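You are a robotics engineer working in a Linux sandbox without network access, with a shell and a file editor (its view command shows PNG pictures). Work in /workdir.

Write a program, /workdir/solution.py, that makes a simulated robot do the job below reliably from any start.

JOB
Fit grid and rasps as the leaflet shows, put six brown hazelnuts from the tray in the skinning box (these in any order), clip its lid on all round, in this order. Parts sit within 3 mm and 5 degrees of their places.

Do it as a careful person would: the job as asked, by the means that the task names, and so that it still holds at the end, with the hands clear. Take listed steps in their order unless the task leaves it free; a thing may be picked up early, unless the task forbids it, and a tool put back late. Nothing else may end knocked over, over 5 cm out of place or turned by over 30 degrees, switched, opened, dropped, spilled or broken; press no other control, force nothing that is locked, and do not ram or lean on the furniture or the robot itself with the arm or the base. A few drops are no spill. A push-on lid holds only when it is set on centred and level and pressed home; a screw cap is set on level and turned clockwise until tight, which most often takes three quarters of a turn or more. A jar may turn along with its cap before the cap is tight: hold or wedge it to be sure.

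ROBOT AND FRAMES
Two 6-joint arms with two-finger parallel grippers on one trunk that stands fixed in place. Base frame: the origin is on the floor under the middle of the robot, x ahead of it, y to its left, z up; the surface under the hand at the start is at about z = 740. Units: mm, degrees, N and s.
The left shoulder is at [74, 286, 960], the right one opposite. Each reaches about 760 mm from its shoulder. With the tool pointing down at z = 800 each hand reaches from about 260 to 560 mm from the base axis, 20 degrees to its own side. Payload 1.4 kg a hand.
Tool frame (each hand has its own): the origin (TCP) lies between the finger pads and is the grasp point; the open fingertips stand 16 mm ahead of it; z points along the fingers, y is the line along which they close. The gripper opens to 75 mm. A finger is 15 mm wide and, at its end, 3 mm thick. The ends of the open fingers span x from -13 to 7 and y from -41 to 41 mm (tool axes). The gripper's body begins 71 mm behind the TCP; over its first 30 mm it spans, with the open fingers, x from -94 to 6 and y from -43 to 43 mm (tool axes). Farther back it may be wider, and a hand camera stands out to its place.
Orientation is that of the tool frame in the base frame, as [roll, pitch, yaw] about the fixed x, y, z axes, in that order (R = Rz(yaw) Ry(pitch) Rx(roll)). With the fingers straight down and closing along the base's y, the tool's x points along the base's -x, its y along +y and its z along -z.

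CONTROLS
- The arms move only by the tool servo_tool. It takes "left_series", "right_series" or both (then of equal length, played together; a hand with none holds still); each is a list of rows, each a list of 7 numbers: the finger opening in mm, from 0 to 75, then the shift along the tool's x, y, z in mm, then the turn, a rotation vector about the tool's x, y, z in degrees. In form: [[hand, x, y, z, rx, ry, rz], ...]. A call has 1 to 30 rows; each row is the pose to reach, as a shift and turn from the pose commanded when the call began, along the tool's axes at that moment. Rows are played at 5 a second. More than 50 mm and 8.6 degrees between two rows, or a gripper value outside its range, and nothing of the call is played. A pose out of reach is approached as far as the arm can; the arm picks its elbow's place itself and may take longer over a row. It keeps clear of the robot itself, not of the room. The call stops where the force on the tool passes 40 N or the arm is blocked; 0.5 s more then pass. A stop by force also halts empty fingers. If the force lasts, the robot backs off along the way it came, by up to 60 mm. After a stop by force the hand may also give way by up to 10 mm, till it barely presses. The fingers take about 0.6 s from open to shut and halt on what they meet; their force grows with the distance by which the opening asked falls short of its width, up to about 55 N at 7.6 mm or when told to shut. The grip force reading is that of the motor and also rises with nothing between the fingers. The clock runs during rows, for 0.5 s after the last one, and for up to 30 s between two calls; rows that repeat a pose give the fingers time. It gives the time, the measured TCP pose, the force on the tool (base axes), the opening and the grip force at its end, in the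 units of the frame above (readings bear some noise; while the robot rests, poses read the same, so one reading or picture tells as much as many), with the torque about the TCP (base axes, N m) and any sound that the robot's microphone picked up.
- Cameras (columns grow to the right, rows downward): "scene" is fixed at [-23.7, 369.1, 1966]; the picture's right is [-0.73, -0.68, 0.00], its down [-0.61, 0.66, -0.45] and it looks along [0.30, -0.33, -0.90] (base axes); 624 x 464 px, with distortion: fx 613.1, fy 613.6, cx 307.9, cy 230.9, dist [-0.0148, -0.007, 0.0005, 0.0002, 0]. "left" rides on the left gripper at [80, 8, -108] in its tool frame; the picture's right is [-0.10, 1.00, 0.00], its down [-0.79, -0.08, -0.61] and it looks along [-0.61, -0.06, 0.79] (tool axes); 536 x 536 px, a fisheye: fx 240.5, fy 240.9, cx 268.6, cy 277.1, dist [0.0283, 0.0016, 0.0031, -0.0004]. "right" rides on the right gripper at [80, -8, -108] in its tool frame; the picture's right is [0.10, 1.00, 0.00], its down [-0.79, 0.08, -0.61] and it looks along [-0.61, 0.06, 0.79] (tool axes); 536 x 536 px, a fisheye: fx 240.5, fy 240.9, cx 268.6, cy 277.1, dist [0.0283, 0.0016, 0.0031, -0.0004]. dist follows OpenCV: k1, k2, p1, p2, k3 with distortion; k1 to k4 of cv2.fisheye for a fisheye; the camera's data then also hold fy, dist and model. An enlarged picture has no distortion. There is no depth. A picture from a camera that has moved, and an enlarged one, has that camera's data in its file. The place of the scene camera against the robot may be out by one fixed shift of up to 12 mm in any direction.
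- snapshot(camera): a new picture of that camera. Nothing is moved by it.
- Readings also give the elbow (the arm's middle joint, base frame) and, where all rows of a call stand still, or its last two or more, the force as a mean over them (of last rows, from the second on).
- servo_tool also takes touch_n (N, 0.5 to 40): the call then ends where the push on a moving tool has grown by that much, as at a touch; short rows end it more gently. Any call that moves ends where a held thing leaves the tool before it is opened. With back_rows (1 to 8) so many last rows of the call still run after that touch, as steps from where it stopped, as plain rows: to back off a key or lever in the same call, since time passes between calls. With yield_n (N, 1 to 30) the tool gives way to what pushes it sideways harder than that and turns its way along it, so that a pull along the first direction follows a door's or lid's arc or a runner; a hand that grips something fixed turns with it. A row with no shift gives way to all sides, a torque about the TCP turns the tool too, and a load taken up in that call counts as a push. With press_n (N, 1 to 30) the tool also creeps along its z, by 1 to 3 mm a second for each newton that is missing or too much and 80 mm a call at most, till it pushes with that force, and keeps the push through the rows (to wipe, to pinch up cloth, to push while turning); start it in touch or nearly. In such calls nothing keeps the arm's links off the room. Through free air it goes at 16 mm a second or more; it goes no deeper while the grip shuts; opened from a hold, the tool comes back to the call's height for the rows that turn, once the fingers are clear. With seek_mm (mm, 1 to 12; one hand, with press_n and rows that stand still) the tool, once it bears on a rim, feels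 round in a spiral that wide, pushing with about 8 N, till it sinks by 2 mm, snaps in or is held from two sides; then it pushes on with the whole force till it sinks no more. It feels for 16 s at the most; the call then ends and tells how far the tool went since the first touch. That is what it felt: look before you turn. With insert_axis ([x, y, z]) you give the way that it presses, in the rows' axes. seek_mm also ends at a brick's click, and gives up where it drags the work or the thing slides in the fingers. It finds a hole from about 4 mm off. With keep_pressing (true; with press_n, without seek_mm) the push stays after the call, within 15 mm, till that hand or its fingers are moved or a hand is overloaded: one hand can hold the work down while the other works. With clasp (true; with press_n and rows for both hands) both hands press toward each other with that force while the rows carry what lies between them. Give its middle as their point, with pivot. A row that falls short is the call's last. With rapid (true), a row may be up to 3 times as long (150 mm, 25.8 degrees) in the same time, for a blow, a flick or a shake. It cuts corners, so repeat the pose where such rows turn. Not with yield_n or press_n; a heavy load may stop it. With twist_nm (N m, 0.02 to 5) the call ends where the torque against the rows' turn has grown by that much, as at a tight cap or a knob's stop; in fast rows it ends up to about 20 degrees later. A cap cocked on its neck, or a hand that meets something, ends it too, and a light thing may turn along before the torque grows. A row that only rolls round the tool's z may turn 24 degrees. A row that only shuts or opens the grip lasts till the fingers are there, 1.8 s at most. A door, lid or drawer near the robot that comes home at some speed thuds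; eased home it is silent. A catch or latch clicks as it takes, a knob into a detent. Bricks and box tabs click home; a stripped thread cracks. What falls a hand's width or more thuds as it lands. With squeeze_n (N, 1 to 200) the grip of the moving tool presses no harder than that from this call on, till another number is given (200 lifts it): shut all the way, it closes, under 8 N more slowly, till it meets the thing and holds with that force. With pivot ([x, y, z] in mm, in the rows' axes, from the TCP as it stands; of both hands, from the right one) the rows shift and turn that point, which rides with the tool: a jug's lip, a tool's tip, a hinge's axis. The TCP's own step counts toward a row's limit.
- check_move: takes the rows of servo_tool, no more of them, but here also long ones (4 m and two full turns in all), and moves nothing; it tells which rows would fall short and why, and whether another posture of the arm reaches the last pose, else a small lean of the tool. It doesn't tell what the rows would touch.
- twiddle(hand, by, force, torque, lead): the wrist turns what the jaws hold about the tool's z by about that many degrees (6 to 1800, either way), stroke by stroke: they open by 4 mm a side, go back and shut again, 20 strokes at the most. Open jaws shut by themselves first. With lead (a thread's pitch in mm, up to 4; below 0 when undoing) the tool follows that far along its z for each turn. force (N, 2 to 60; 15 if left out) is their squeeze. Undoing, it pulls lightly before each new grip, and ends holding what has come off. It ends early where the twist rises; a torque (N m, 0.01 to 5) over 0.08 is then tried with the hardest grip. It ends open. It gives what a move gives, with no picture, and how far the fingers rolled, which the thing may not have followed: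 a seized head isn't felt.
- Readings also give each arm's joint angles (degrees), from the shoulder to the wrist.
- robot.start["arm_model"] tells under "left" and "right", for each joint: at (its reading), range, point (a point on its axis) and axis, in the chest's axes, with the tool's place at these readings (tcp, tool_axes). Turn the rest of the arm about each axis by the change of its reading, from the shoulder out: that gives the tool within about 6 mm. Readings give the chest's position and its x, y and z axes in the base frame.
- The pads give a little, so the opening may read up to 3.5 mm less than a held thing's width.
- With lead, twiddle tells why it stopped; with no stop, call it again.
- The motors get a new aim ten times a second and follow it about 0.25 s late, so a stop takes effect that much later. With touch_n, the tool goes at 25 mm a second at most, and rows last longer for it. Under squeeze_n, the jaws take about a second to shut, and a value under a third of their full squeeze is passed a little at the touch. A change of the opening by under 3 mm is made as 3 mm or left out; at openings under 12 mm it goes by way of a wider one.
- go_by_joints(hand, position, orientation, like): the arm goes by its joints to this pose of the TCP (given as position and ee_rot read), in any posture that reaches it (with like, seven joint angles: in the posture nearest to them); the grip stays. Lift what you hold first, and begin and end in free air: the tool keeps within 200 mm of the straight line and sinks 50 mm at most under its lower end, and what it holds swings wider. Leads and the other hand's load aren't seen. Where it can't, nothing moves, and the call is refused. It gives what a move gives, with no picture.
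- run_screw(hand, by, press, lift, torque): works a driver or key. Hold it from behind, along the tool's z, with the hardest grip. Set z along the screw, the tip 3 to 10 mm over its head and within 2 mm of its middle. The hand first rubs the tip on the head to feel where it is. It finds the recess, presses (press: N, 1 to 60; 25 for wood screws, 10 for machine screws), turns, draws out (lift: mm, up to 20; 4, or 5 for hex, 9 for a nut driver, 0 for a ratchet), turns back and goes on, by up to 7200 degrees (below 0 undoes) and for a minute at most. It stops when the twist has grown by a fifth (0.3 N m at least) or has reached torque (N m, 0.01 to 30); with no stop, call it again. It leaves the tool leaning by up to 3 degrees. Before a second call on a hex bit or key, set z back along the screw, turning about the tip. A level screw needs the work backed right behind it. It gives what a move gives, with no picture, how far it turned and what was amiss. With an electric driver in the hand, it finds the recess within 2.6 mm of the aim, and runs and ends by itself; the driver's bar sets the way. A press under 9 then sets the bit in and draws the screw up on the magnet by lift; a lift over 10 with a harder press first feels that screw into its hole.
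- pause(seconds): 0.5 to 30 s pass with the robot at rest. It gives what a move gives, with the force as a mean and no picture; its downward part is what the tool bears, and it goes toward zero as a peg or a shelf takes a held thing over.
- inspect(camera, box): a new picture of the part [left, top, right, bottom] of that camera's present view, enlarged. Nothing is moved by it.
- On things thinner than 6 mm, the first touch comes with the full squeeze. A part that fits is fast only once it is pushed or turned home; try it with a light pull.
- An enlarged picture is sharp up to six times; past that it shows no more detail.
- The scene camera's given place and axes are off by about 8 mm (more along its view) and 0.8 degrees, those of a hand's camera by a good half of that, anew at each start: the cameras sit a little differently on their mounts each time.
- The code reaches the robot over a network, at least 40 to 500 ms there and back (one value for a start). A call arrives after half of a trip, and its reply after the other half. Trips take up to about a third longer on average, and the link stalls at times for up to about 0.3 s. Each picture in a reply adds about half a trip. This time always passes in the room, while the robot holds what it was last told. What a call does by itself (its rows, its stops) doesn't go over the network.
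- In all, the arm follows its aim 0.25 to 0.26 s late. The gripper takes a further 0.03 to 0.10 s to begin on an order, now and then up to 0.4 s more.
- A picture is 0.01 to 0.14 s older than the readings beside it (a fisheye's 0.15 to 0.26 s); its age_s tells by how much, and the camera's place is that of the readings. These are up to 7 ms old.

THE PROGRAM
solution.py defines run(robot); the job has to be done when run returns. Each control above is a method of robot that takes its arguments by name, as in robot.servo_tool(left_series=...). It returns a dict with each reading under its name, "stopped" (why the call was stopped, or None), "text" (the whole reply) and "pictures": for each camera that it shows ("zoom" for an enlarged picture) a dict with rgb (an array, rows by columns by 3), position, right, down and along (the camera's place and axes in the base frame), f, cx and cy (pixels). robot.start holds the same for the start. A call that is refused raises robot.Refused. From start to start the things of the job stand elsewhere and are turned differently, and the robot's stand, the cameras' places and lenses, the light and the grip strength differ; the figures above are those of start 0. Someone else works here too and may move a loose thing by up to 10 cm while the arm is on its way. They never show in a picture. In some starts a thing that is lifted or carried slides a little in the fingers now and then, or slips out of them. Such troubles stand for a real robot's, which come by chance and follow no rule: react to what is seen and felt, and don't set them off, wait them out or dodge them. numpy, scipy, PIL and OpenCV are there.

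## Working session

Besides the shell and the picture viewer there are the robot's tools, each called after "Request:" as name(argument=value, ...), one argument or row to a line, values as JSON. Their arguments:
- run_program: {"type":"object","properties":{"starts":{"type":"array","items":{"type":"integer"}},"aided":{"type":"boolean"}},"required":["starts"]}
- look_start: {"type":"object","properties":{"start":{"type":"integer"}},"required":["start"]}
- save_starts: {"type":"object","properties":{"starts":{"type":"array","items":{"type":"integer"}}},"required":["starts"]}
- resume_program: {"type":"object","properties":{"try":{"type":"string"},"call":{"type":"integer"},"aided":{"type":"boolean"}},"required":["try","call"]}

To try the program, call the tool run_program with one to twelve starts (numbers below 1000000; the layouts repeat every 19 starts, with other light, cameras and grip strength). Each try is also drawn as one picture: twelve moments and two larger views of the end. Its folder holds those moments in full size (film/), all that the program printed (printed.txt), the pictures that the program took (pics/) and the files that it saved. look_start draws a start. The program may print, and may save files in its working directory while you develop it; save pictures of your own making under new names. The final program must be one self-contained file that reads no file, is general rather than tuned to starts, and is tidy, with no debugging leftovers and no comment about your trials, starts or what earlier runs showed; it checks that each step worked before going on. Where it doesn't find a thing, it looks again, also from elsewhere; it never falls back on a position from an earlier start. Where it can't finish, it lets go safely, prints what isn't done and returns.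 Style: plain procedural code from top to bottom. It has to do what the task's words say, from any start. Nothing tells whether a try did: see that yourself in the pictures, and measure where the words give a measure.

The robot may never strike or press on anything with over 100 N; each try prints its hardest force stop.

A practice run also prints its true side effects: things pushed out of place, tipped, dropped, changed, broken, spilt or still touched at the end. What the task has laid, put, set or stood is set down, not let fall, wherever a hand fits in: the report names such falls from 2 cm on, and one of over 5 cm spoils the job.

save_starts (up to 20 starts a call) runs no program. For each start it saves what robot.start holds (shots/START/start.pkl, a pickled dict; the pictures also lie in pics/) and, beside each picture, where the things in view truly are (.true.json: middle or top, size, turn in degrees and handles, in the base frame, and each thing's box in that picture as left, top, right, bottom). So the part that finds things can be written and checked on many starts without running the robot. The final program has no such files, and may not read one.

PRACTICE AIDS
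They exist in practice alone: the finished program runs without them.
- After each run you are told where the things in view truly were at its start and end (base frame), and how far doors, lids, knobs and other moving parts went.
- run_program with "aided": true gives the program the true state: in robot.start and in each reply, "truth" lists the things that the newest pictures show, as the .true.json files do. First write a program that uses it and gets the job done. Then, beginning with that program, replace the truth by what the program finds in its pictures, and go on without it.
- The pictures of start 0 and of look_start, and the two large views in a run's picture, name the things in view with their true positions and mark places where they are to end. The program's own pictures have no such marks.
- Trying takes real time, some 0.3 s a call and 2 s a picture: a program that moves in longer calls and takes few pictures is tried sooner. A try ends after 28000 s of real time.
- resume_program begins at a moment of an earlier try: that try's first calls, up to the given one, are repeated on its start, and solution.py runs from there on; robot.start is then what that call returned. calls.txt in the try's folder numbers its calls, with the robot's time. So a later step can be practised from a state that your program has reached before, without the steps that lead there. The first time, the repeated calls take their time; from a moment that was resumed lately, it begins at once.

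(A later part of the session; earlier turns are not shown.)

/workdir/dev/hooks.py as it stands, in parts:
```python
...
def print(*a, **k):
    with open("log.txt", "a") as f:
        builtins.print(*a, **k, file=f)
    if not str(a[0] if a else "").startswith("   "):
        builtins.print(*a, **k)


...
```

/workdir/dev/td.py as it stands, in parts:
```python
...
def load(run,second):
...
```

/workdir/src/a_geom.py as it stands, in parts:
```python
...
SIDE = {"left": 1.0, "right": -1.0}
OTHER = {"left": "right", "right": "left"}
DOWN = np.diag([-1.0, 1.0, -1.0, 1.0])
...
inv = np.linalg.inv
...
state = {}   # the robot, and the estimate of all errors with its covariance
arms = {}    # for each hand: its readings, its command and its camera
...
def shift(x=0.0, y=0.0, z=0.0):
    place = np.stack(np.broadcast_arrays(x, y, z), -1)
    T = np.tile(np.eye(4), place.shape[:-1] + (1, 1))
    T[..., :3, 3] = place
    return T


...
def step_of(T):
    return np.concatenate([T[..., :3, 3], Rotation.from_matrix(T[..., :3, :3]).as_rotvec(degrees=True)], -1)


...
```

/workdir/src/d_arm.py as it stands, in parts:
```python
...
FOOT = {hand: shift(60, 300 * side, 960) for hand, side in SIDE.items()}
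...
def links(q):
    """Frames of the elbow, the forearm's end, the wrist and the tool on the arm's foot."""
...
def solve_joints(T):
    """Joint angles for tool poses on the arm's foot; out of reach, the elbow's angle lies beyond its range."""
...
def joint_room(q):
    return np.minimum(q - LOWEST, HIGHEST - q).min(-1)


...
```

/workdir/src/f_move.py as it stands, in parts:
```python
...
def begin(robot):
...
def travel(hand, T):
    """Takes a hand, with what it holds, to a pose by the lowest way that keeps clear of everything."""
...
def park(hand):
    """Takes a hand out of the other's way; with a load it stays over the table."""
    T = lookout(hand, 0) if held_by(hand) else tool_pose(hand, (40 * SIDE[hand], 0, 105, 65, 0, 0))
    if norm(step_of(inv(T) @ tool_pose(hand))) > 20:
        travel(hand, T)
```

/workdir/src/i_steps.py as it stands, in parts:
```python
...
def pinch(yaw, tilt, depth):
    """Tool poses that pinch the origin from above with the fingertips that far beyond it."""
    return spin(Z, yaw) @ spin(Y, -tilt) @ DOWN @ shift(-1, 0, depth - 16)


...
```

```bash
cd /workdir && sed -n 1,310p src/i_steps.py
```

```text
# ------------------------------------------------------------------ ways to hold the parts

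EITHER_WAY = spin(Z, np.array([0, 180]))
SEATS = dict(grid=EITHER_WAY @ shift(z=4), rasp=EITHER_WAY @ shift(-70, 0, 4), lid=EITHER_WAY @ shift(z=65))
NUDGES = ((0, 0), (0, 0), (1, 1), (-1, -1), (1, -1), (-1, 1), (2, 0), (-2, 0), (0, 2), (0, -2))
NUTS = 6


def pinch(yaw, tilt, depth):
    """Tool poses that pinch the origin from above with the fingertips that far beyond it."""
    return spin(Z, yaw) @ spin(Y, -tilt) @ DOWN @ shift(-1, 0, depth - 16)


def grips(poses, cost, width, opening, slack, sink=0):
    """A family of grips: the width held, the opening to come with, how much wider to open when letting go,
    and how far to sink so that the fingertips rest on the table."""
    return dict(poses=poses, cost=cost, width=width, opening=opening, slack=slack, sink=sink)


def post_grips():
    yaw, tilt = combinations(range(0, 360, 15), (0, 10, 20, 30, 40, 48))
    return [grips(shift(z=39) @ pinch(yaw, tilt, 10), (tilt / 40) ** 2, 13, 34, 12)]


def handle_grips():
    yaw, tilt = combinations((0, 180), range(-30, 46, 5))
    return [grips(shift(z=25) @ pinch(yaw, tilt, 8), (tilt / 30) ** 2, 14, 38, 20),
            grips(shift(z=24) @ pinch(yaw + 90, tilt, 7), 2 + (tilt / 30) ** 2, 60, 75, 14)]


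def wall_grips():
    end, along, yaw, tilt = combinations((0, 180), (-33, 33), (-90, 90), range(0, 51, 10))
    return [grips(spin(Z, end) @ shift(84, along, 65) @ pinch(yaw, tilt, 5), (tilt / 40) ** 2, 2, 18, 16)]


def rasp_grips():
    along, yaw, tilt = combinations((-32, -25, -16, 16, 25, 32), (-90, 90), range(-30, 46, 10))
    plate = grips(shift(0, along, 50) @ pinch(yaw, tilt, 6), (tilt / 35) ** 2 + abs(along) / 30, 4, 26, 5)
    out, yaw, tilt = combinations((0, 1), (0, 180), range(-130, 131, 5))
    fin = grips(shift(14 + 5 * out, 0, 45 + 7 * out) @ pinch(yaw, tilt, 6 + 4 * out), 0.5 + abs(tilt) / 50 + 3 * out,
                4, 26, 14)
    along, yaw, tilt = combinations((-36, -20, 20, 36), (-90, 90), range(-40, 41, 10))
    edges = grips(spin(Y, -71) @ shift(26.5, along, 5.5) @ pinch(yaw, tilt, 0), 6 + (tilt / 35) ** 2, 55, 67, 18, 7)
    for family in plate, fin:
        free = distance_to(apply(family["poses"], hand_points(12)), thing_blocks("rasp", np.eye(4)))
        family.update(poses=family["poses"][free > 2], cost=family["cost"][free > 2])
    return [plate, fin, edges]


def nut_grips():
    yaw, tilt = combinations(range(0, 360, 15), (0, 10, 20, 30, 40))
    return [grips(pinch(yaw, tilt, 5.5), (tilt / 40) ** 2, 16, 30, 5),
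            grips(pinch(yaw, tilt, 3), 4 + (tilt / 40) ** 2, 16, 23, 5)]


GRIPS = dict(grid=post_grips(), lid=handle_grips(), box=wall_grips(), rasp=rasp_grips(), nut=nut_grips())


def reach_cost(hand, poses):
    """Cost of tool poses for nearness to joint limits, with the way in along the fingers and the way up."""
    room = np.min([joint_room(joints_for(hand, T)) for T in (poses, poses @ shift(z=-50), shift(z=90) @ poses)], 0)
    return np.where(room > 1, 20 / (abs(room) + 4), np.inf)


def grip_cost(hand, family, T, blocks, cost=0.0, opening=None):
    """Cost of each grip on a thing at pose T."""
    poses = T @ family["poses"]
    return awkwardness(hand, poses, opening or family["opening"], blocks, cost + reach_cost(hand, poses) / 4)


def free_seats(name):
    rivals = [other for other in held_by("box") if other != name and kind_of(other) == kind_of(name)]
    return np.array([seat for seat in SEATS[kind_of(name)] if not any(is_seated(other, seat) for other in rivals)])


def seat_costs(hand, name, family):
    return np.array([grip_cost(hand, family, pose_of("box") @ seat, obstacles(name), 0.0, family["width"])
                     for seat in free_seats(name)])


def suits_box(name, family):
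    """Cost of each grip, infinite where the hand has no room in the box while it seats the part."""
    hands = apply(pose_of("box") @ free_seats(name)[0] @ family["poses"], hand_points(family["width"]))
    free = distance_to(hands, [part for other in in_box() if other != name for part in thing_blocks(other)])
    return np.where(free > 1.5, family["cost"] + 4 / np.maximum(free, 1.5), np.inf)


def room_left(family):
    """How much room each grip leaves the other hand at a rasp's upper edge."""
    hands = apply(family["poses"], hand_points(family["width"]))
    takers = [hand_blocks(shift(0, 28 * side, 50) @ pinch(90 * side, 0, 6), 26) for side in (1, -1)]
    return np.minimum(np.max([distance_to(hands, blocks) for blocks in takers], 0), 20)


def best_grip(name, later):
    """The hand, family and grip that suit a thing best where it lies, counting the cost of what comes later."""
    choices = []
    for hand, family in itertools.product(SIDE, GRIPS[kind_of(name)]):
        cost = grip_cost(hand, family, pose_of(name), obstacles(name), family["cost"] + later(hand, family))
        choices.append((cost.min(), hand, family, family["poses"][cost.argmin()]))
    cost, *choice = min(choices, key=lambda choice: choice[0])
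    return choice if np.isfinite(cost) else None


# ------------------------------------------------------------------ taking, carrying and setting down

def close_on(name, hand, family, grip):
    """Closes in on a thing, looking twice on the way, and shuts the fingers on it."""
    arms[hand]["opening"] = family["opening"]
    travel(hand, pose_of(name) @ grip @ shift(z=-50))
    require(find_again(hand, name), f"the {name} isn't where it was")
    slide(hand, pose_of(name) @ grip @ shift(z=-24))
    require(find_again(hand, name), f"the {name} isn't where it was")
    settle(hand, pose_of(name) @ grip)
    if family["sink"]:
        slide(hand, shift(z=-family["sink"]) @ pose_of(name) @ grip)
    set_fingers(hand, 0, squeeze_n=20 if name == "nut" else 200)
    arms[hand].update(width=arms[hand]["gap"], slack=family["slack"])
    require(abs(arms[hand]["gap"] + 0.7 - family["width"]) < 2.6 + family["width"] / 20, f"the {name} was missed")


def take(name, later):
    """Grips a thing with the hand that suits best, and gives that hand."""
    choice = best_grip(name, later)
    require(choice, f"no hand can get at the {name}")
    park(OTHER[choice[0]])
    close_on(name, *choice)
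    return choice[0]


def lift(name, hand):
    things[name]["rest"] = pose_of(name)
    height = 80 if name in in_box() else 45 if name in RASPS else 20
    believe(name, pose_of(name), np.full(6, 0.3), hand)
    loosen(name, (1, 1, 1, 2, 2, 2), tool_pose(hand))
    slide(hand, shift(z=height) @ tool_pose(hand))
    watch(hand, name)


def watch(hand, name, *others):
    """Measures how a thing sits in the fingers, and other things in the same picture."""
    require(arms[hand]["gap"] > arms[hand]["width"] / 2, f"the {name} has slipped out")
    picture = picture_of(hand, name, *others)
    for spread in (0.3, 3.0, 7.0, 12.0):
        loosen(name, spread * np.array([1, 0.3, 1, 0.5, 2, 0.5]), tool_pose(hand) @ shift(z=8))
        if measure(picture, name):
            return all([track(picture, other) for other in others])
    raise RuntimeError(f"the {name} isn't seen in the fingers")


def carrying(hand, name, T):
    """The tool pose that brings a held thing to pose T."""
    return T @ inv(pose_of(name)) @ tool_pose(hand)


def present_grip(hand, name):
    return grips(carrying(hand, name, np.eye(4))[None], 0.0, arms[hand]["gap"], arms[hand]["gap"], 0)


def let_go(hand, onto=None, way=None):
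    slide(hand, tool_pose(hand))
    set_fingers(hand, min(75.0, arms[hand]["gap"] + arms[hand]["slack"]))
    for name in held_by(hand):
        believe(name, pose_of(name), np.ones(6), onto)
    slide(hand, tool_pose(hand) @ shift(z=-50) if way is None else way @ tool_pose(hand))


def hand_over(hand, name):
    """Passes a held part to the other hand, in a grip that suits its seat. Tells whether there was a way to."""
    taker, choices = OTHER[hand], []
    places = shift(*np.random.default_rng(0).uniform((300, -120, TABLE + 140), (460, 120, TABLE + 280), (6000, 3)).T)
    places[:, :3, :3] = Rotation.random(len(places), 0).as_matrix()
    offers = awkwardness(hand, carrying(hand, name, places), 75, obstacles(name), most=600)
    places, offers = places[np.isfinite(offers)], offers[np.isfinite(offers)]
    for family in [family for family in GRIPS[kind_of(name)] if not family["sink"]]:
        poses = pose_of(name) @ family["poses"]
        apart = distance_to(apply(poses, hand_points(family["opening"])), arm_blocks(hand)[2:])
        later = family["cost"] + seat_costs(taker, name, family).min(0)
        later += np.where(apart > 6, 80 / np.maximum(apart, 6), np.inf) + 3 * poses[:, :3, 2] @ tool_pose(hand)[:3, 2]
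        for grip, cost in zip(family["poses"][np.isfinite(later)], later[np.isfinite(later)]):
            costs = cost + offers + reach_cost(taker, places @ grip) + reach_cost(hand, carrying(hand, name, places))
            choices += [(costs[k], places[k], family, grip) for k in np.argsort(costs)[:5] if np.isfinite(costs[k])]
    for _, place, family, grip in sorted(choices, key=lambda choice: choice[0]):
        blocks = obstacles(name) + arm_blocks(hand, joints_for(hand, carrying(hand, name, place)))[:2]
        if clearance(taker, joints_for(taker, place @ grip @ shift(z=np.array([0, -50]))), 75, blocks).min() > 35:
            park(taker)
            travel(hand, carrying(hand, name, place))
            watch(hand, name)
            close_on(name, taker, family, grip)
            let_go(hand, taker)
            park(hand)
            watch(taker, name)
            return True
    return False


def on_table(points):
    return (points[..., :2] @ state["table"][:, :2].T + state["table"][:, 2]).max((-1, -2)) < 0


def free_places(name, attitude):
    """Poses on free parts of the table in which a thing rests in the given attitude."""
    x, y, yaw = combinations(range(240, 700, 30), range(-450, 451, 30), range(0, 360, 20))
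    corners = np.vstack([block(*sides) for sides in BULK[kind_of(name)]])
    resting = apply(attitude, corners)
    places = shift(x, y, TABLE) @ spin(Z, yaw) @ shift(*-resting.mean(0)[:2], -resting[:, 2].min()) @ attitude
    places = places[on_table(apply(places, 0.8 * corners))]
    return places[distance_to(apply(places, thing_points(name)[::3]), obstacles(name)[2:]) > 8]


def put_down(hand, name):
    """Sets a held part on the table, if possible so that a hand can take it from there to its seat."""
    held, blocks = present_grip(hand, name), obstacles(name)
    rest = things[name]["rest"]
    places = free_places(name, rest if tilt_of(rest) > 45 else spin(Y, -1.5 * (name in RASPS)))
    places = places[np.isfinite(reach_cost(hand, places @ held["poses"]))]
    require(len(places), f"there is no place to put the {name} down")
    costs = awkwardness(hand, shift(z=10) @ places @ held["poses"], held["width"] + 12, blocks, most=2500)
    again = np.full(len(places), 50.0)
    for taker, family in itertools.product(SIDE, GRIPS[kind_of(name)]):
        later = suits_box(name, family) + np.minimum(seat_costs(taker, name, family).min(0), 20)
        later = np.minimum(later, np.where(room_left(family) > 12, 20, np.inf))
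        poses = (places[:, None] @ family["poses"][np.isfinite(later)]).reshape(-1, 4, 4)
        if len(poses):
            cost = (costs[:, None] + later[np.isfinite(later)]).ravel() + reach_cost(taker, poses)
            cost = awkwardness(taker, poses, family["opening"], blocks, cost, 1500)
            again = np.minimum(again, cost.reshape(len(places), -1).min(1))
    require(np.isfinite(costs).any(), f"there is no place to put the {name} down")
    place = places[np.argmin(again + costs)]
    park(OTHER[hand])
    travel(hand, carrying(hand, name, shift(z=30) @ place))
    for height in range(15, -12, -6):
        if slide(hand, carrying(hand, name, shift(z=height) @ place), 3)[2] > 3:
            break
    arms[hand]["slack"] = 20
    let_go(hand)


# ------------------------------------------------------------------ sliding the box within reach

def box_places():
    """Poses to which the box can slide in a straight move, without touching a thing or leaving the table."""
    start = pose_of("box")
    x, y, yaw = combinations(range(-200, 201, 20), range(-120, 121, 20), range(-120, 121, 15))
    foot = block_skin((-88, 88), (-58, 58), (8, 9), 20)
    places = shift(x, y) @ start @ spin(Z, yaw)
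    keep = on_table(apply(places, block((-65, 65), (-35, 35), (0,)))) | ((x == 0) & (y == 0))
    blocks = obstacles(*in_box())[2:]
    least = distance_to(apply(start, foot), blocks)
    for part in np.linspace(1, 0.125, 8):
        way = shift(part * x[keep], part * y[keep]) @ start @ spin(Z, part * yaw[keep])
        keep[keep] = distance_to(apply(way, foot), blocks) > min(14, least - 1)
    return places[keep], np.c_[x, y, yaw][keep]


def slide_box(rate):
    """Slides the box, held by its topmost part, to the place that rates best."""
    def later(hand, family):
        return grip_cost(hand, family, places[k] @ inv(pose_of("box")) @ pose_of(handle),
                         obstacles(*in_box()) + (thing_blocks("box", places[k]) if handle == "grid" else []))

    handle = next((name for name in ("lid", "grid") if is_fitted(name)), "box")
    places, moves = box_places()
    for k in np.argsort(rate(places) + norm(moves / (150, 150, 90), axis=1) + 4 * moves.any(1))[:200]:
        if not moves[k].any():
            return
        if best_grip(handle, later):
            hand = take(handle, later)
            state.setdefault("home", pose_of("box"))
            x, y, yaw = np.linspace(0, moves[k], 2 + int(norm(moves[k] / (8, 8, 4))))[1:].T
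            follow(hand, shift(x, y, -1) @ carrying(hand, "box", pose_of("box") @ spin(Z, yaw)))
            believe("box", upright(places[k]), (5, 5, 0.1, 0.1, 0.1, 3))
            let_go(hand)
            require(find_again(hand, handle, "box"), "the box isn't where it was slid")
            return


def bring_box_for(name):
    """Slides the box to where a hand can bring a part straight to its seat, or else to where both hands get there."""
    def seating(places, hand, family, cost):
        best = np.full(len(places), 30.0)
        for k, seat in itertools.product(np.argsort(cost), free_seats(name)):
            hope = cost[k] < best
            if hope.any():
                poses = places[hope] @ seat @ family["poses"][k]
                best[hope] = np.minimum(best[hope], cost[k] + reach_cost(hand, poses))
        return best

    def rate(places):
        best = np.min([seating(places, hand, family,
                               grip_cost(hand, family, pose_of(name), obstacles(name), suits_box(name, family)))
                       for hand in SIDE for family in families], 0)
        if best.min() == 30:
            best = sum(seating(places, hand, families[0], suits_box(name, families[0])) for hand in SIDE)
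        far = sum(np.maximum(norm((places - FOOT[hand])[:, :2, 3], axis=1) - 470, 0) ** 2 for hand in SIDE)
        return best + (name != "grid") * (far / 50 ** 2 + (wrap(yaw_of(places) - 90, 180) / 50) ** 2)

    families = GRIPS[kind_of(name)]
    slide_box(rate)


# ------------------------------------------------------------------ the grid and the rasps

def fetch(name):
    """Takes a part so that it can be seated, laying it down anew where need be. Gives the hand and the seat."""
    def later(hand, family):
        return np.minimum(seat_costs(hand, name, family).min(0), 30 - room_left(family) / 2)
```

```bash
cd /workdir && sed -n 311,600p src/i_steps.py; cat src/j_run.py
```

```text
    for _ in range(4):
        if carrier_of(name) not in SIDE:
            bring_box_for(name)
            lift(name, take(name, later))
        hand = carrier_of(name)
        costs = seat_costs(hand, name, present_grip(hand, name))
        if np.isfinite(costs).any():
            return hand, free_seats(name)[costs.argmin()]
        if not hand_over(hand, name):
            put_down(hand, name)
    raise RuntimeError(f"no grip brings the {name} to its seat")


def lower_into_box(hand, name, seat, heights):
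    """Lowers a held part onto its seat, lining it up anew at each height; where it catches, it tries beside."""
    def goal(height):
        return carrying(hand, name, pose_of("box") @ shift(*nudges[0], height) @ seat)

    nudges = list(NUDGES)
    park(OTHER[hand])
    travel(hand, goal(heights[0]))
    k = 0
    while k + 1 < len(heights):
        require(watch(hand, name, "box") or k or name == "lid", "the box isn't where it was")
        if slide(hand, goal(heights[k + 1]), 3)[2] < 4 or k + 2 == len(heights):
            k += 1
        else:
            nudges.pop(0)
            require(nudges, f"the {name} doesn't go in")
            k = max(k - 1, 0)
            slide(hand, goal(heights[k]))


def work_down(hand, name, force):
    """Presses a held part down lightly while rocking it, so that it can't stay wedged above its seat."""
    pivot = shift(*tool_pose(hand)[:3, 3]) @ spin(Z, yaw_of(pose_of(name)))
    leans = 2.5 * np.array([(0, 0), (1, 0), (1, 0), (-1, 0), (-1, 0), (0, 1), (0, 1), (0, -1), (0, -1), (0, 0)])
    poses = pivot @ spin(X, leans[:, 0]) @ spin(Y, leans[:, 1]) @ inv(pivot) @ tool_pose(hand)
    play(hand, joint_path([arms[hand]["aim"]] + [pushing(hand, T, -force * UP) for T in poses]))


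def is_seated(name, seats=None):
    seats = SEATS[kind_of(name)] if seats is None else seats
    steps = step_of(inv(pose_of("box") @ seats @ shift(z=25)) @ pose_of(name) @ shift(z=25))
    return np.any((norm(steps[..., :3], axis=-1) < 3.3) & (norm(steps[..., 3:], axis=-1) < 4.5))


def is_fitted(name):
    return name in in_box() and is_seated(name)


def fit_part(name):
    hand, seat = fetch(name)
    lower_into_box(hand, name, seat, (85, 74, 63, 53, 41, 21, 0) if name == "grid" else (89, 79, 70, 60, 48, 24, 0))
    work_down(hand, name, 6)
    let_go(hand, "box")
    check_box()
    require(is_fitted(name), f"the {name} isn't seated")


# ------------------------------------------------------------------ the nuts

def nut_spot(hand, inside):
    """The best tool pose, in the box's frame, to set a nut on the grid beside those inside, and its cost."""
    x, y, yaw, tilt = combinations(range(-40, 41, 10), range(-28, 29, 7), range(0, 360, 30), (10, 20, 30, 40))
    spots = shift(x, y, 25) @ pinch(yaw, tilt, 5.5)
    poses = pose_of("box") @ spots
    blocks = obstacles("nut") + [part for place in inside for part in thing_blocks("nut", shift(*place))]
    room = distance_to(poses[:, None, :3, 3] + 12 * UP, blocks)
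    cost = awkwardness(hand, poses, 22, blocks, np.where(room > 13, 0, np.inf), 1000)
    return spots[cost.argmin()], cost.min()


def nuts_inside(*pictures):
    return find_nuts(pictures, spots_on("box", 60, 44, 22), "brown")


def take_nut(brown, burnt):
    """Takes the first brown nut that the fingers can get round; if there is none, they may push others aside."""
    def later(hand, family):
        return nut_spot(hand, [])[1] + 2 * (hand == "left")

    for crowd, k in itertools.product((brown + burnt, []), range(len(brown))):
        believe("nut", shift(*brown[k]), FREE)
        state["nuts"] = crowd[:k] + crowd[k + 1:]
        if best_grip("nut", later):
            break
    hand = take("nut", later)
    believe("nut", pose_of("nut"), FREE, hand)
    slide(hand, shift(z=30) @ tool_pose(hand))
    return hand


def set_nut_in(hand):
    travel(hand, shift(z=70) @ pose_of("box") @ nut_spot(hand, [])[0])
    picture = picture_of(hand, "box")
    require(track(picture, "box") | track(picture, "grid"), "the box isn't where it was")
    spot, cost = nut_spot(hand, nuts_inside(picture))
    require(np.isfinite(cost), "there is no room for the hand in the box")
    slide(hand, shift(z=65) @ pose_of("box") @ spot)
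    require(arms[hand]["gap"] > 8, "the nut has slipped out")
    slide(hand, pose_of("box") @ spot, 8)
    state["delivered"] += 1
    del things["nut"]
    let_go(hand, way=shift(z=70))


def nuts_waiting():
    """The brown nuts in the tray, and the burnt ones."""
    picture = picture_of(view(pose_of("tray")), "tray")
    require(track(picture, "tray"), "the tray isn't where it was")
    return [find_nuts([situate(picture)], spots_on("tray", 75, 60, 9), colour) for colour in ("brown", "dark")]


def stray_nuts():
    """A brown nut that has rolled onto the table, as a list of none or one."""
    pictures = survey_pictures()
    glow = evidence(pictures, "reddish")[:, :, 2]
    glow = cv2.GaussianBlur(glow, (0, 0), 0.8) - cv2.GaussianBlur(glow, (0, 0), 4)
    places, blocks = SPACE[:, :, 2], thing_blocks("box") + thing_blocks("rack" if "rack" in things else "box")
    glow[distance_to(places[:, :, None], blocks) < 4] = 0
    for _ in range(4):
        place = places.reshape(-1, 3)[glow.argmax()]
        glow[norm(places - place, axis=2) < 25] = 0
        if norm(place[:2] - pose_of("box")[:2, 3]) < 450:
            believe("nut", shift(*place), FREE)
            found = find_again(view(pose_of("nut")), "nut")
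            place = pose_of("nut")[:3, 3]
            del things["nut"]
            if found:
                return [place]
    return []


def count_nuts():
    """The number of brown nuts seen in the box, from more sides where some seem to be missing."""
    counts = [len(nuts_inside(check_box()))]
    for roll in (-60, 0, 60):
        if max(counts) < NUTS:
            picture = picture_of(view(pose_of("box"), SIDE, roll), "box")
            counts.append(track(picture, "box") and len(nuts_inside(situate(picture))))
    return max(counts)


def fill_box():
    """Puts the next nut in, or finds by a count that all are in."""
    if carrier_of("nut"):
        set_nut_in(carrier_of("nut"))
    brown, burnt = nuts_waiting()
    if not brown or state["delivered"] >= NUTS:
        count = count_nuts()
        brown = [] if count >= NUTS else brown or stray_nuts()
        state["filled"] = not brown and max(count, state["delivered"]) >= NUTS
        require(brown or state["filled"], "a brown nut isn't found")
        state["delivered"] = min(state["delivered"], NUTS - len(brown[:1]))
    if brown:
        set_nut_in(take_nut(brown, burnt))


# ------------------------------------------------------------------ the lid and its clips

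def look_past_lid(hand, seat):
    """Holds the lid beside the box, so that it doesn't hide it, and measures the box."""
    above = carrying(hand, "lid", pose_of("box") @ shift(z=35) @ seat)
    beside = unit(above[:2, 1]) * np.array([[-150], [-130], [130], [150]])
    poses = shift(*beside.T) @ above
    cost = awkwardness(hand, poses, arms[hand]["gap"], obstacles("lid"), poses[:, 0, 3] / 100)
    if np.isfinite(cost.min()):
        travel(hand, poses[cost.argmin()])
        require(watch(hand, "lid", "box"), "the box isn't where it was")


def press_home(hand):
    """Presses the held lid down ever harder till it snaps on. Tells whether it did."""
    T = tool_pose(hand)
    for force in (12, 18, 24, 30):
        if "snap" in state["sounds"] or not press_down(hand, T, force):
            break
    press_down(hand, T, 0)
    return "snap" in state["sounds"]


def fit_lid():
    hand, seat = fetch("lid")
    state["sounds"] = ""
    for nudge in NUDGES:
        look_past_lid(hand, seat)
        lower_into_box(hand, "lid", shift(*nudge) @ seat, (30, 20, 11, 0))
        state["snapped"] = press_home(hand)
        if state["snapped"]:
            break
        slide(hand, shift(z=25) @ tool_pose(hand))
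    require(state["snapped"], "the lid doesn't snap on")
    believe("box", upright(pose_of("lid") @ inv(seat)), FLAT)
    believe("lid", pose_of("box") @ seat, 0.3 * FREE, "box")
    things["lid"]["clips"] = [0, 0, 0, 0]
    let_go(hand)
    require(find_again(hand, "lid"), "the lid isn't seen on the box")


def folding(angle, side, tilt):
    """Tool pose on a hinge, and opening, with one fingertip on the lid and the other on the clip at that angle."""
    rest = np.array([-38.0, 0.0, 4.0])
    span = np.stack([16 * cos(angle) + 1.2 * sin(angle), 0 * angle, 1.2 * cos(angle) - 16 * sin(angle)], -1) - rest
    opening = norm(span, axis=-1)
    return (shift(*rest) @ spin(Y, -angle_of(span[..., 0], span[..., 2])) @ shift(opening / 2)
            @ pinch(90 * side, tilt, 0) @ shift(-4 * np.sign(tilt))), opening


FOLDS = combinations((1, -1), (-15, 0, 15, 30, 40))


def fold_room(hand, hinges):
    """How far from its joints' limits an arm stays in each of the ways to fold clips on these hinges."""
    return np.min([joint_room(joints_for(hand, shift(z=up) @ hinges[..., None, :, :] @ folding(angle, *FOLDS)[0]))
                   for angle, up in ((-10, 40), (90, 40), (90, -25))], 0)


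def fold_clip(k, hand, side, tilt):
    park(OTHER[hand])
    angles = np.array([-10, -10, -10, 5, 20, 35, 50, 60, 70, 80, 88, 95, 95, 95])
    forces = np.r_[4, 8, np.linspace(11, 15, len(angles) - 2)]
    poses, openings = folding(angles, side, tilt)
    arms[hand]["opening"] = openings[0]
    travel(hand, shift(z=35) @ pose_of("lid") @ HINGES[k][0] @ poses[0])
    require(find_again(hand, "lid"), "the lid isn't where it was")
    poses = pose_of("lid") @ HINGES[k][0] @ poses
    slide(hand, poses[0], 8)
    path = [pushing(hand, T, -force * UP) for T, force in zip(poses, forces)]
    play(hand, path, openings, squeeze_n=200)
    arms[hand]["opening"] += 10
    slide(hand, shift(z=40) @ poses[-1])
    set_clip(k, 90)
    picture = picture_of(view(pose_of("lid") @ HINGES[k][0], [hand]), "lid")
    track(picture, "lid")
    if sticks_out(situate(picture), k):
        set_clip(k, 0)


def set_clip(k, angle):
    things["lid"]["clips"][k] = angle
    things["lid"]["model"] = lid_model(things["lid"]["clips"])


def sticks_out(picture, k):
    """Whether a picture shows a clip standing off from the box."""
    hinge, half = HINGES[k]
    body = faces_of(apply(inv(picture["pose"]) @ pose_of("lid"), block((-96, 96), (-66, 66), (-65, 11))))
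    for angle in (0, 25, 50, 68):
        points = apply(pose_of("lid") @ hinge @ spin(Y, angle), filled((15, 23), (14 - half, half - 14), (1, 1), 4))
        pixels, shown = in_view(picture, points)
        shown &= ~blocked(np.zeros(3), apply(inv(picture["pose"]), points), [body], 9.0)
        if shown.sum() > 5 and sample(colour_map(picture, "teal"), pixels[shown]).mean() > 0.6:
            return True
    return False


def clip_lid():
    def rate(places):
        lids = places @ inv(pose_of("box")) @ pose_of("lid")
        rooms = [np.max([(fold_room(hand, lids @ HINGES[k][0]) - FOLDS[1] / 3).max(1) for hand in SIDE], 0) for k in flat]
        unmoved = norm(step_of(inv(pose_of("box")) @ places), axis=1) < 1
        return sum(np.where(room > 0, 100 / (abs(room) + 4), 40) for room in rooms) + 200 * unmoved

    for _ in range(12):
        flat = [k for k in range(4) if things["lid"]["clips"][k] < 85]
        if not flat:
            return
        choices = []
        for k, hand in itertools.product(flat, SIDE):
            hinge = pose_of("lid") @ HINGES[k][0]
            cost = np.where(fold_room(hand, hinge) > 1, (FOLDS[1] / 30) ** 2, np.inf)
            cost = awkwardness(hand, hinge @ folding(90, *FOLDS)[0], 50, obstacles(*in_box()), cost)
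            choices.append((cost.min(), k, hand, FOLDS[0][cost.argmin()], FOLDS[1][cost.argmin()]))
        if np.isfinite(min(choices)[0]):
            fold_clip(*min(choices)[1:])
        else:
            slide_box(rate)
    raise RuntimeError("a clip doesn't close")


# ------------------------------------------------------------------ the job

def put_box_back():
    """Slides the closed box back to where it stood, as near as a hand can."""
    def rate(places):
        return norm(step_of(inv(state["home"]) @ places) / (10, 10, 10, 6, 6, 6), axis=-1) ** 2

    for _ in range(2):
        if rate(pose_of("box")) > 12:
            slide_box(rate)
    del state["home"]


def back_off(hand, keep):
    """Takes a hand up into free air after a mishap. It keeps what it still holds, or else sets it down."""
    arm = arms[hand]
    for name in held_by(hand):
        if arm["gap"] < arm["width"] / 2:
            del things[name]
    if not held_by(hand) and arm["opening"] < arm["gap"] + 1:
        slide(hand, tool_pose(hand))
        set_fingers(hand, min(75.0, arm["gap"] + 8))
    height = TABLE + 150 - tool_pose(hand)[2, 3]
    for T in (shift(z=height) @ tool_pose(hand), tool_pose(hand) @ shift(z=-50)):
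        if height > 0 and joint_room(joints_for(hand, T)) > 0:
            slide(hand, T)
            break
    if held_by(hand) and not keep:
        put_down(hand, *held_by(hand))


def steps_left():
    """What is still to be done, in order: each step's wording, its function and its arguments."""
    closed = state["snapped"] and is_fitted("lid")
    steps = [(state["calibrated"], "measure the arms", calibrate),
             *[(is_fitted(name), f"fit the {name}", fit_part, name) for name in ("grid", *RASPS)],
             (state["filled"], "put the nuts in", fill_box),
             (closed, "press the lid on", fit_lid),
             (closed and min(things["lid"]["clips"]) > 0, "close the clips", clip_lid),
             ("home" not in state, "slide the box back", put_box_back)]
    return [step for done, *step in steps if not done]


def run(robot):
    begin(robot)
    for hand in SIDE:
        find_camera(hand)
    for _ in range(20):
        try:
            for hand in SIDE:
                back_off(hand, keep=state["setbacks"] < 3)
            if "nut" in things and not carrier_of("nut"):
                del things["nut"]
            survey()
            while steps_left():
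                require(things.keys() >= {"grid", "lid", *RASPS}, "a part isn't where it was put")
                _, step, *arguments = steps_left()[0]
                step(*arguments)
                state["setbacks"] = 0
        except (RuntimeError, robot.Refused) as trouble:
            state["setbacks"] += 1
            print("Setback:", trouble)
        if state["setbacks"] in (0, 7):
            break
    for hand in SIDE:
        try:
            back_off(hand, keep=False)
            park(hand)
        except (RuntimeError, robot.Refused) as trouble:
            print(f"The {hand} hand stays where it is:", trouble)
    for wording, *_ in steps_left():
        print("Not done:", wording)
```

```bash
cd /workdir && cat build.py; ls dev; cat dev/hooks.py dev/u.py dev/ed.py; cat dev/st.sh dev/l2.sh; ls runs | tail -20
```

```text
import sys,glob,base64,zlib
# usage: build.py [dev script|-] [checkpoint]
out=''.join(open(f).read() for f in sorted(glob.glob('/workdir/src/*.py')))
if len(sys.argv)>1:
    out+=open('/workdir/dev/hooks.py').read()
    if len(sys.argv)>2:
        out+='\nimport base64,zlib\nCK=pickle.loads(zlib.decompress(base64.b64decode(%r)))\n'%base64.b64encode(zlib.compress(open(sys.argv[2],'rb').read()))
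    if sys.argv[1]!='-': out+=''.join(open('/workdir/dev/'+f+'.py').read() for f in sys.argv[1].split('+'))
open('/workdir/solution.py','w').write(out);compile(out,'solution.py','exec')
base.py
cal_004_start3.pkl
cal_004_start5.pkl
cal_004_start9.pkl
cal_005_start17.pkl
cal_005_start2.pkl
cal_005_start9.pkl
col.py
e1.py
e2.py
e3.py
ed.py
f1.txt
f2.txt
fake.py
fing.py
fits.pkl
fr.py
fr2.py
g.py
hooks.py
k.py
k2.py
l2.sh
lay.py
leaf.py
lg.sh
mv.py
s1.txt
s2.txt
shape.py
st.sh
t1.py
t1.txt
t2.py
t3.py
t4.py
tc.py
td.py
td2.py
td3.py
td4.py
td5.py
td6.py
th.py
th2.py
tm.py
tn.py
tn2.py
tomo.py
tp.py
tr.py
u.py
util.py
x1.py
x2.py
x3.py


# ================================================================== development hooks
import pickle, time, builtins


def print(*a, **k):
    with open("log.txt", "a") as f:
        builtins.print(*a, **k, file=f)
    if not str(a[0] if a else "").startswith("   "):
        builtins.print(*a, **k)


np.set_printoptions(precision=1, suppress=True, linewidth=170)
DEV = dict(n=0, calls=0, truth={}, pic=None, fits=[])
TRUE_NAME = {"box": "skinning box", "grid": "grid", "lid": "skinning box lid", "rasp": "rasp plate", "rack": "plate rack", "tray": "tray", "nut": "brown hazelnut"}


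class Spy:
    def __init__(self, robot):
        self.robot, self.start, self.Refused = robot, robot.start, robot.Refused
        if len(robot.start["pictures"]) < 3:
            self.start = dict(robot.start, pictures={c: self.snapshot(camera=c)["pictures"][c] for c in ("scene", "left", "right")})
        self.note(robot.start)

    def note(self, r):
        if r.get("truth"):
            DEV["last"] = r["truth"]
            for t in r["truth"]:
                DEV["truth"][t["name"]] = t
        DEV["t"] = r.get("t", DEV.get("t"))

    def __getattr__(self, name):
        def call(**kw):
            r = getattr(self.robot, name)(**kw)
            DEV["calls"] += 1
            self.note(r)
            if name == "servo_tool":
                DEV["reply"] = r
                extra = [l for l in r["text"].splitlines() if not l.startswith(("left_", "right_", "chest", "t:", "stops so far", "stopped in", "left joints allow", "right joints allow"))]
                if r["stopped"] or extra:
                    print("   !", DEV["calls"], r["stopped"], "|".join(extra)[:300])
            return r
        return call


def flush_picture():
    p = DEV["pic"]
    if p is not None:
        im = p["rgb"].copy()
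        for f in DEV["fits"]:
            if "edges" in f:
                e = f["edges"]
                for u, a, ok in zip(e["pixel"], e["along"], f["found"]):
                    cv2.line(im, tuple(((u - .5 * a) * 16).astype(int)), tuple(((u + .5 * a) * 16).astype(int)), (0, 0, 255) if ok else (255, 0, 0), 1, cv2.LINE_AA, 4)
        cv2.imwrite(f"o{DEV['n']:03d}.jpg", im[:, :, ::-1])
    DEV.update(pic=None, fits=[])


def dump_state():
    return dict(calls=DEV["calls"], state={k: v for k, v in state.items() if k not in ("robot", "views")}, things={k: {a: b for a, b in v.items() if a != "model"} for k, v in things.items()},
                arms={h: {k: v for k, v in a.items() if k != "lens"} for h, a in arms.items()})


_take_picture, _refine, _measure, _begin = take_picture, refine, measure, begin


def begin(robot):
    _begin(Spy(robot))


def take_picture(hand, *a, **k):
    flush_picture()
    p = _take_picture(hand, *a, **k)
    DEV.update(pic=p, n=DEV["calls"])
    pickle.dump(dict(dump_state(), pic={k: v for k, v in p.items() if k not in ("float",)}, truth=DEV.get("last")), open(f"log{DEV['n']:03d}.pkl", "wb"))
    return p


def refine(*a, **k):
    f = _refine(*a, **k)
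    DEV.setdefault("tries", []).append(f)
    return f


def measure(picture, name, *a, **k):
    DEV["tries"] = []
    before = inv(camera_pose(picture["hand"])) @ pose_of(name)
    ok = _measure(picture, name, *a, **k)
    f = max(DEV["tries"], key=lambda f: (("surprise" in f), f["share"]))
    DEV["fits"].append(f)
    d = step_of(inv(before) @ inv(camera_pose(picture["hand"])) @ pose_of(name))
    print(f"   {DEV['n']} {picture['hand'][0]} {name}: {'ok' if ok else 'NO'} {f['share']:.2f}/{f.get('merit',0):.0f} s{f.get('surprise', -1):.0f}", *d.round(1))
    return ok


def scene_picture(tag, around=None, radius=170):
    p = state["robot"].start["pictures"]["scene"]
    c = apply(inv(picture_pose(p)), pose_of("box")[:3, 3] + 50 * UP if around is None else around)
    u, w = project(p, c), p["f"] * radius / c[2]
    u = np.clip(u, w, np.array(p["rgb"].shape[1::-1]) - w)
    r = state["robot"].inspect(camera="scene", box=[int(v) for v in (*(u - w), *(u + w))])
    cv2.imwrite(f"s{DEV['calls']:03d}_{tag}.jpg", r["pictures"]["zoom"]["rgb"][:, :, ::-1])
    return r


def tell(*names):
    for t in DEV.get("last") or []:
        if any(n in t["name"] for n in names) and "inside" not in t["name"]:
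            print("   truth", t["name"], *[t[k] for k in ("centre", "yaw", "tilt", "now") if k in t])


def checkpoint(tag):
    print("==", tag, DEV["calls"])
    pickle.dump(dump_state(), open(f"ck_{DEV['calls']:03d}.pkl", "wb"))


def restore(robot, data):
    DEV["calls"] = data.get("calls", 88)
    begin(robot)
    state.update(data["state"])
    things.update(data["things"])
    for h in SIDE:
        arms[h].update(data["arms"][h])


_play = play
MOVES = []


def play(h, path, *a, **k):
    before = (arms[h]["aim"].copy(), arms[h]["q"].copy())
    r = _play(h, path, *a, **k)
    MOVES.append(dict(h=h, call=DEV["calls"], before=before, path=np.array(path), q=arms[h]["q"], F=arms[h]["force"], M=DEV["reply"][h + "_wrist_torque"], ok=r, gap=arms[h]["gap"]))
    pickle.dump(MOVES, open("moves.pkl", "wb"))
    return r


def brief(*names):
    print("   T", *[f'{t["name"].replace("skinning ", "").replace("box ", "")} {[int(c) for c in t["centre"]] if "now" not in t else ""} {t.get("yaw", "")} {t.get("now", t.get("tilt"))};' for t in DEV.get("last") or [] if any(n in t["name"] for n in names) and "inside" not in t["name"]])


_follow = follow


def follow(h, poses):
    m = _follow(h, poses)
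    print("   >", DEV["calls"], h[0], "miss", *m.round(1), "gap", arms[h]["gap"], *[step_of(inv(pose_of("box")) @ pose_of(n))[:3] for n in held_by(h)])
    return m


def _wrap(name):
    f = globals()[name]

    def g(*a, **k):
        import traceback
        print("   >>", DEV["calls"], name, *[x for x in a if isinstance(x, str)])
        try:
            return f(*a, **k)
        except Exception as e:
            print("   !!", DEV["calls"], repr(e), [x.name for x in traceback.extract_tb(e.__traceback__) if x.name != "g"])
            raise
        finally:
            if name == "survey":
                print("   found", *[f"{n} {step_of(pose_of(n)).round()};" for n in things], step_of(state.get("leaflet", np.eye(4))).round())
            if name not in ("slide_box", "put_down", "stray_nuts", "hand_over"):
                pickle.dump(dump_state(), open(f"ck_{DEV['calls']:03d}.pkl", "wb"))
    globals()[name] = g


for _n in "survey calibrate fit_part fill_box fit_lid clip_lid put_box_back slide_box put_down stray_nuts hand_over".split():
    _wrap(_n)
_run, _begin2, _find_camera = run, begin, find_camera


def run(robot):
    import traceback
    global begin, find_camera
    if "CK" in globals():
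        restore(robot, CK)
        if "lid" in things and "clips" in things["lid"]:
            things["lid"]["model"] = lid_model(things["lid"]["clips"])
        begin = lambda robot: None
        find_camera = lambda h: True
    try:
        _run(robot)
    except Exception:
        print(traceback.format_exc()[-700:])
    if "box" in things:
        scene_picture("end")
    flush_picture()
def ed(p,*pairs):
    p='/workdir/src/'+p+'.py' if '/' not in p else p
    t=open(p).read()
    for a,b in zip(pairs[::2],pairs[1::2]):
        assert t.count(a)==1,(p,t.count(a),a)
        t=t.replace(a,b)
    open(p,'w').write(t)
def fn(p,name,new):
    import re
    p='/workdir/src/'+p+'.py';t=open(p).read()
    m=re.search(rf'^def {name}\(.*?(?=\n\n\n|\n*\Z)',t,re.S|re.M);assert m,name
    t=t[:m.start()]+new.strip('\n')+t[m.end():] if new else t[:m.start()-3]+t[m.end():]
    open(p,'w').write(t)
#!/bin/bash
for r in "$@"; do echo -n "$r: "; grep '>>\|!!' /workdir/runs/$r/log.txt | sed "s/RuntimeError//; s/'require'//; s/   >> //; s/ rasp//; s/[][',\"]//g; s/fit_part/fit/; s/slide_box/sl/; s/fill_box/nut/" | tr '\n' '|'; echo; done
#!/bin/bash
/workdir/dev/lg.sh $1 $2 $3 | cut -c4-${4:-90} | sed 's/miss //; s/gap //; s/ -\?0.0 -\?0.0 -\?0.0 -\?0.0 -\?0.0 -\?0.0//; s/  */ /g; s/ rasp//; s/ s-1//' | tr '\n' '|'; echo
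015_start5
015_start7
015_start9
016_start1
016_start11
016_start18
016_start3
016_start4
016_start8
017_start0
017_start10
017_start14
017_start6
018_start11
018_start12
018_start14
018_start15
018_start17
018_start18
018_start3
```

```bash
cd /workdir && cat > dev/x4.py <<'EOF'


def run(robot):
    begin(robot)
    r = state["robot"]
    rnd = np.random.default_rng(1)
    out = []
    shown = 0
    for hand in SIDE:
        park(OTHER[hand])
        travel(hand, shift(380, 120 * SIDE[hand], 900) @ DOWN)
        for k in range(150):
            T = shift(rnd.uniform(100, 260), SIDE[hand] * rnd.uniform(-150, 450), rnd.uniform(760, 950)) @ pinch(rnd.uniform(-120, 120), rnd.uniform(-30, 30), 16)
            q = solve_joints(inv(FOOT[hand]) @ T)
            if joint_room(q) < 2:
                continue
            step = step_of(inv(links(arms[hand]["aim"])[-1]) @ links(q)[-1])
            rep = r.check_move(**{hand + "_series": [[75.0, *step.tolist()]]})
            if shown < 5:
                shown += 1
                print({k: v for k, v in rep.items() if k != "pictures"})
            out.append((hand, arms[hand]["aim"], q, step, rep["text"]))
    pickle.dump(out, open("probe.pkl", "wb"))
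EOF
python3 build.py x4
```

```text
(no output)
```

Request:
run_program(
  starts=[0],
  aided=true,
)

```text
start 0: the program ran to its end; ended at 40 s after 228 calls; force stops 0; side effects: none; picture: runs/019_start0/film.png
truly, at the start (base frame, mm): skinning box middle [437.0, 41.0, 775.0], turned -90.0 degrees; grid middle [281.0, 40.0, 764.0], turned -85.0 degrees; rasp plate middle [491.0, -122.0, 776.0], turned -110.0 degrees; rasp plate middle [471.0, -179.0, 776.0], turned -110.0 degrees; brown hazelnut middle [352.0, -242.0, 749.0], turned 151.0 degrees; skinning box inside top [437.0, 41.0, 755.0], turned -90.0 degrees; brown hazelnut middle [295.0, -240.0, 749.0], turned 16.0 degrees; brown hazelnut middle [356.0, -205.0, 749.0], turned -100.0 degrees; brown hazelnut middle [325.0, -222.0, 749.0], turned 127.0 degrees; brown hazelnut middle [326.0, -182.0, 749.0], turned -63.0 degrees; brown hazelnut middle [295.0, -158.0, 749.0], turned 124.0 degrees; skinning box lid middle [464.0, 268.0, 757.0], turned -174.0 degrees; burnt hazelnut middle [290.0, -200.0, 749.0], turned 179.0 degrees; tray middle [322.0, -203.0, 748.0], turned -90.0 degrees; burnt hazelnut middle [354.0, -163.0, 749.0], turned -116.0 degrees; skinning box right clip middle [361.0, 257.0, 746.0], turned to 0.0 degrees (shut 0.0, open 90.0)
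truly, at the end (base frame, mm): skinning box middle [437.0, 41.0, 775.0], turned -90.0 degrees; grid middle [281.0, 40.0, 764.0], turned -85.0 degrees; rasp plate middle [491.0, -122.0, 776.0], turned -110.0 degrees; rasp plate middle [471.0, -179.0, 776.0], turned -110.0 degrees; brown hazelnut middle [352.0, -242.0, 749.0], turned 151.0 degrees; skinning box inside top [437.0, 41.0, 755.0], turned -90.0 degrees; brown hazelnut middle [295.0, -240.0, 749.0], turned 16.0 degrees; brown hazelnut middle [356.0, -205.0, 749.0], turned -100.0 degrees; brown hazelnut middle [325.0, -222.0, 749.0], turned 127.0 degrees; brown hazelnut middle [326.0, -182.0, 749.0], turned -63.0 degrees; brown hazelnut middle [295.0, -158.0, 749.0], turned 124.0 degrees; skinning box lid middle [464.0, 268.0, 757.0], turned -174.0 degrees; burnt hazelnut middle [354.0, -163.0, 749.0], turned -116.0 degrees; tray middle [322.0, -203.0, 748.0], turned -90.0 degrees; plate rack middle [481.0, -153.0, 759.0], turned -110.0 degrees; burnt hazelnut middle [290.0, -200.0, 749.0], turned 179.0 degrees
truly, parts that move: skinning box right clip turns from 0 (shut) to 90 (open) degrees: 0 at the start, 0 to 0 on the way, 0 at the end; skinning box back clip turns from 0 (shut) to 90 (open) degrees: 0 at the start, 0 to 0 on the way, 0 at the end; skinning box front clip turns from 0 (shut) to 90 (open) degrees: 0 at the start, 0 to 0 on the way, 0 at the end; skinning box left clip turns from 0 (shut) to 90 (open) degrees: 0 at the start, 0 to 0 on the way, 0 at the end
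 121.0, 70.0], 'yaw': -90.0, 'tilt': 0, 'foot_top_z': [740.0, 810.0]}, {'name': 'grid', 'centre': [281.0, 40.0, 764.0], 'size': [126.0, 101.0, 48.0], 'yaw': -85.0, 'tilt': 0, 'foot_top_z': [740.0, 788.0]}, {'name': 'rasp plate', 'centre': [491.0, -122.0, 776.0], 'size': [24.0, 102.0, 56.0], 'yaw': -110.0, 'tilt': 0, 'foot_top_z': [748.0, 804.0]}, {'name': 'rasp plate', 'centre': [471.0, -179.0, 776.0], 'size': [24.0, 102.0, 56.0], 'yaw': -110.0, 'tilt': 0, 'foot_top_z': [748.0, 804.0]}, {'name': 'brown hazelnut', 'centre': [352.0, -242.0, 749.0], 'size': [17.0, 16.0, 16.0], 'yaw': 151.0, 'tilt': 26, 'foot_top_z': [738.0, 760.0]}, {'name': 'skinning box inside', 'top': [437.0, 41.0, 755.0], 'size': [136.0, 104.0], 'yaw': -90.0}, {'name': 'brown hazelnut', 'centre': [295.0, -240.0, 749.0], 'size': [17.0, 16.0, 16.0], 'yaw': 16.0, 'tilt': 26, 'foot_top_z': [737.0, 760.0]}, {'name': 'brown hazelnut', 'centre': [356.0, -205.0, 749.0], 'size': [17.0, 16.0, 16.0], 'yaw': -100.0, 'tilt': 26, 'foot_top_z': [738.0, 760.0]}, {'name': 'brown hazelnut', 'centre': [325.0, -222.0, 749.0], 'size': [17.0, 16.0, 16.0], 'yaw': 127.0, 'tilt': 26, 'foot_top_z': [738.0, 760.0]}, {'name': 'brown hazelnut', 'centre': [326.0, -182.0, 749.0], 'size': [17.0, 16.0, 16.0], 'yaw': -63.0, 'tilt': 26, 'foot_top_z': [738.0, 760.0]}, {'name': 'brown hazelnut', 'centre': [295.0, -158.0, 749.0], 'size': [17.0, 16.0, 16.0], 'yaw': 124.0, 'tilt': 26, 'foot_top_z': [738.0, 760.0]}, {'name': 'skinning box lid', 'centre': [464.0, 268.0, 757.0], 'size': [179.0, 119.0, 34.0], 'yaw': -174.0, 'tilt': 0, 'foot_top_z': [740.0, 774.0]}, {'name': 'skinning box back clip', 'centre': [472.0, 195.0, 746.0], 'handles': [[473.0, 185.0, 746.0]], 'moves': 'turns', 'axis': [0.99, 0.1, 0.0], 'pivot': [470.0, 206.0, 746.0], 'now':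 0.0, 'shut_open': [0.0, 90.0]}, {'name': 'skinning box right clip', 'centre': [361.0, 257.0, 746.0], 'handles': [[351.0, 256.0, 746.0]], 'moves': 'turns', 'axis': [0.1, -0.99, 0.0], 'pivot': [372.0, 258.0, 746.0], 'now': 0.0, 'shut_open': [0.0, 90.0]}, {'name': 'skinning box front clip', 'centre': [456.0, 341.0, 746.0], 'handles': [[455.0, 351.0, 746.0]], 'moves': 'turns', 'axis': [-0.99, -0.1, 0.0], 'pivot': [457.0, 330.0, 746.0], 'now': 0.0, 'shut_open': [0.0, 90.0]}, {'name': 'skinning box left clip', 'centre': [567.0, 279.0, 746.0], 'handles': [[577.0, 280.0, 746.0]], 'moves': 'turns', 'axis': [-0.1, 0.99, 0.0], 'pivot': [556.0, 278.0, 746.0], 'now': 0.0, 'shut_open': [0.0, 90.0]}]}
```

```bash
cd /workdir && cat > dev/tb.py <<'EOF'
import sys,pickle,re,collections
sys.path.insert(0,'/workdir/dev')
exec(''.join(open(f).read() for f in sorted(__import__('glob').glob('/workdir/src/*.py'))))
np.set_printoptions(precision=0,suppress=True,linewidth=150)
out=pickle.load(open('runs/019_start0/probe.pkl','rb'))
c=collections.Counter(re.sub(r'-?\d+\.?\d*','N',o[4])[:260] for o in out)
for k,v in c.most_common(8): print(v,repr(k))
for hand,aim,q,step,text in out:
    if 'body' in text: print(text[:300]);break
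EOF
python3 dev/tb.py
```

```text
116 'every row is in reach'
40 "left hand would fall short: row N (row N: the arm would meet the robot's body; short by N mm and N degrees; no clear posture reaches the last pose from here)"
40 "right hand would fall short: row N (row N: the arm would meet the robot's body; short by N mm and N degrees; no clear posture reaches the last pose from here)"
15 "right hand would fall short: row N (row N: the arm would meet the robot's body; short by N mm and N degrees; no clear posture reaches the last pose from here; it does with the tool turned by [N, N, N] degrees about the base axes)"
10 "left hand would fall short: row N (row N: the arm would meet the robot's body; short by N mm and N degrees; no clear posture reaches the last pose from here; it does with the tool turned by [N, N, N] degrees about the base axes)"
2 "left hand would fall short: row N (row N: the arm would meet the robot's body; short by N mm and N degrees; another posture of the arm reaches the last pose)"
1 "right hand would fall short: row N (row N: the arm would meet the robot's body; short by N mm and N degrees; another posture of the arm reaches the last pose)"
left hand would fall short: row 1 (row 1: the arm would meet the robot's body; short by 83.0 mm and 24.0 degrees; no clear posture reaches the last pose from here)
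```

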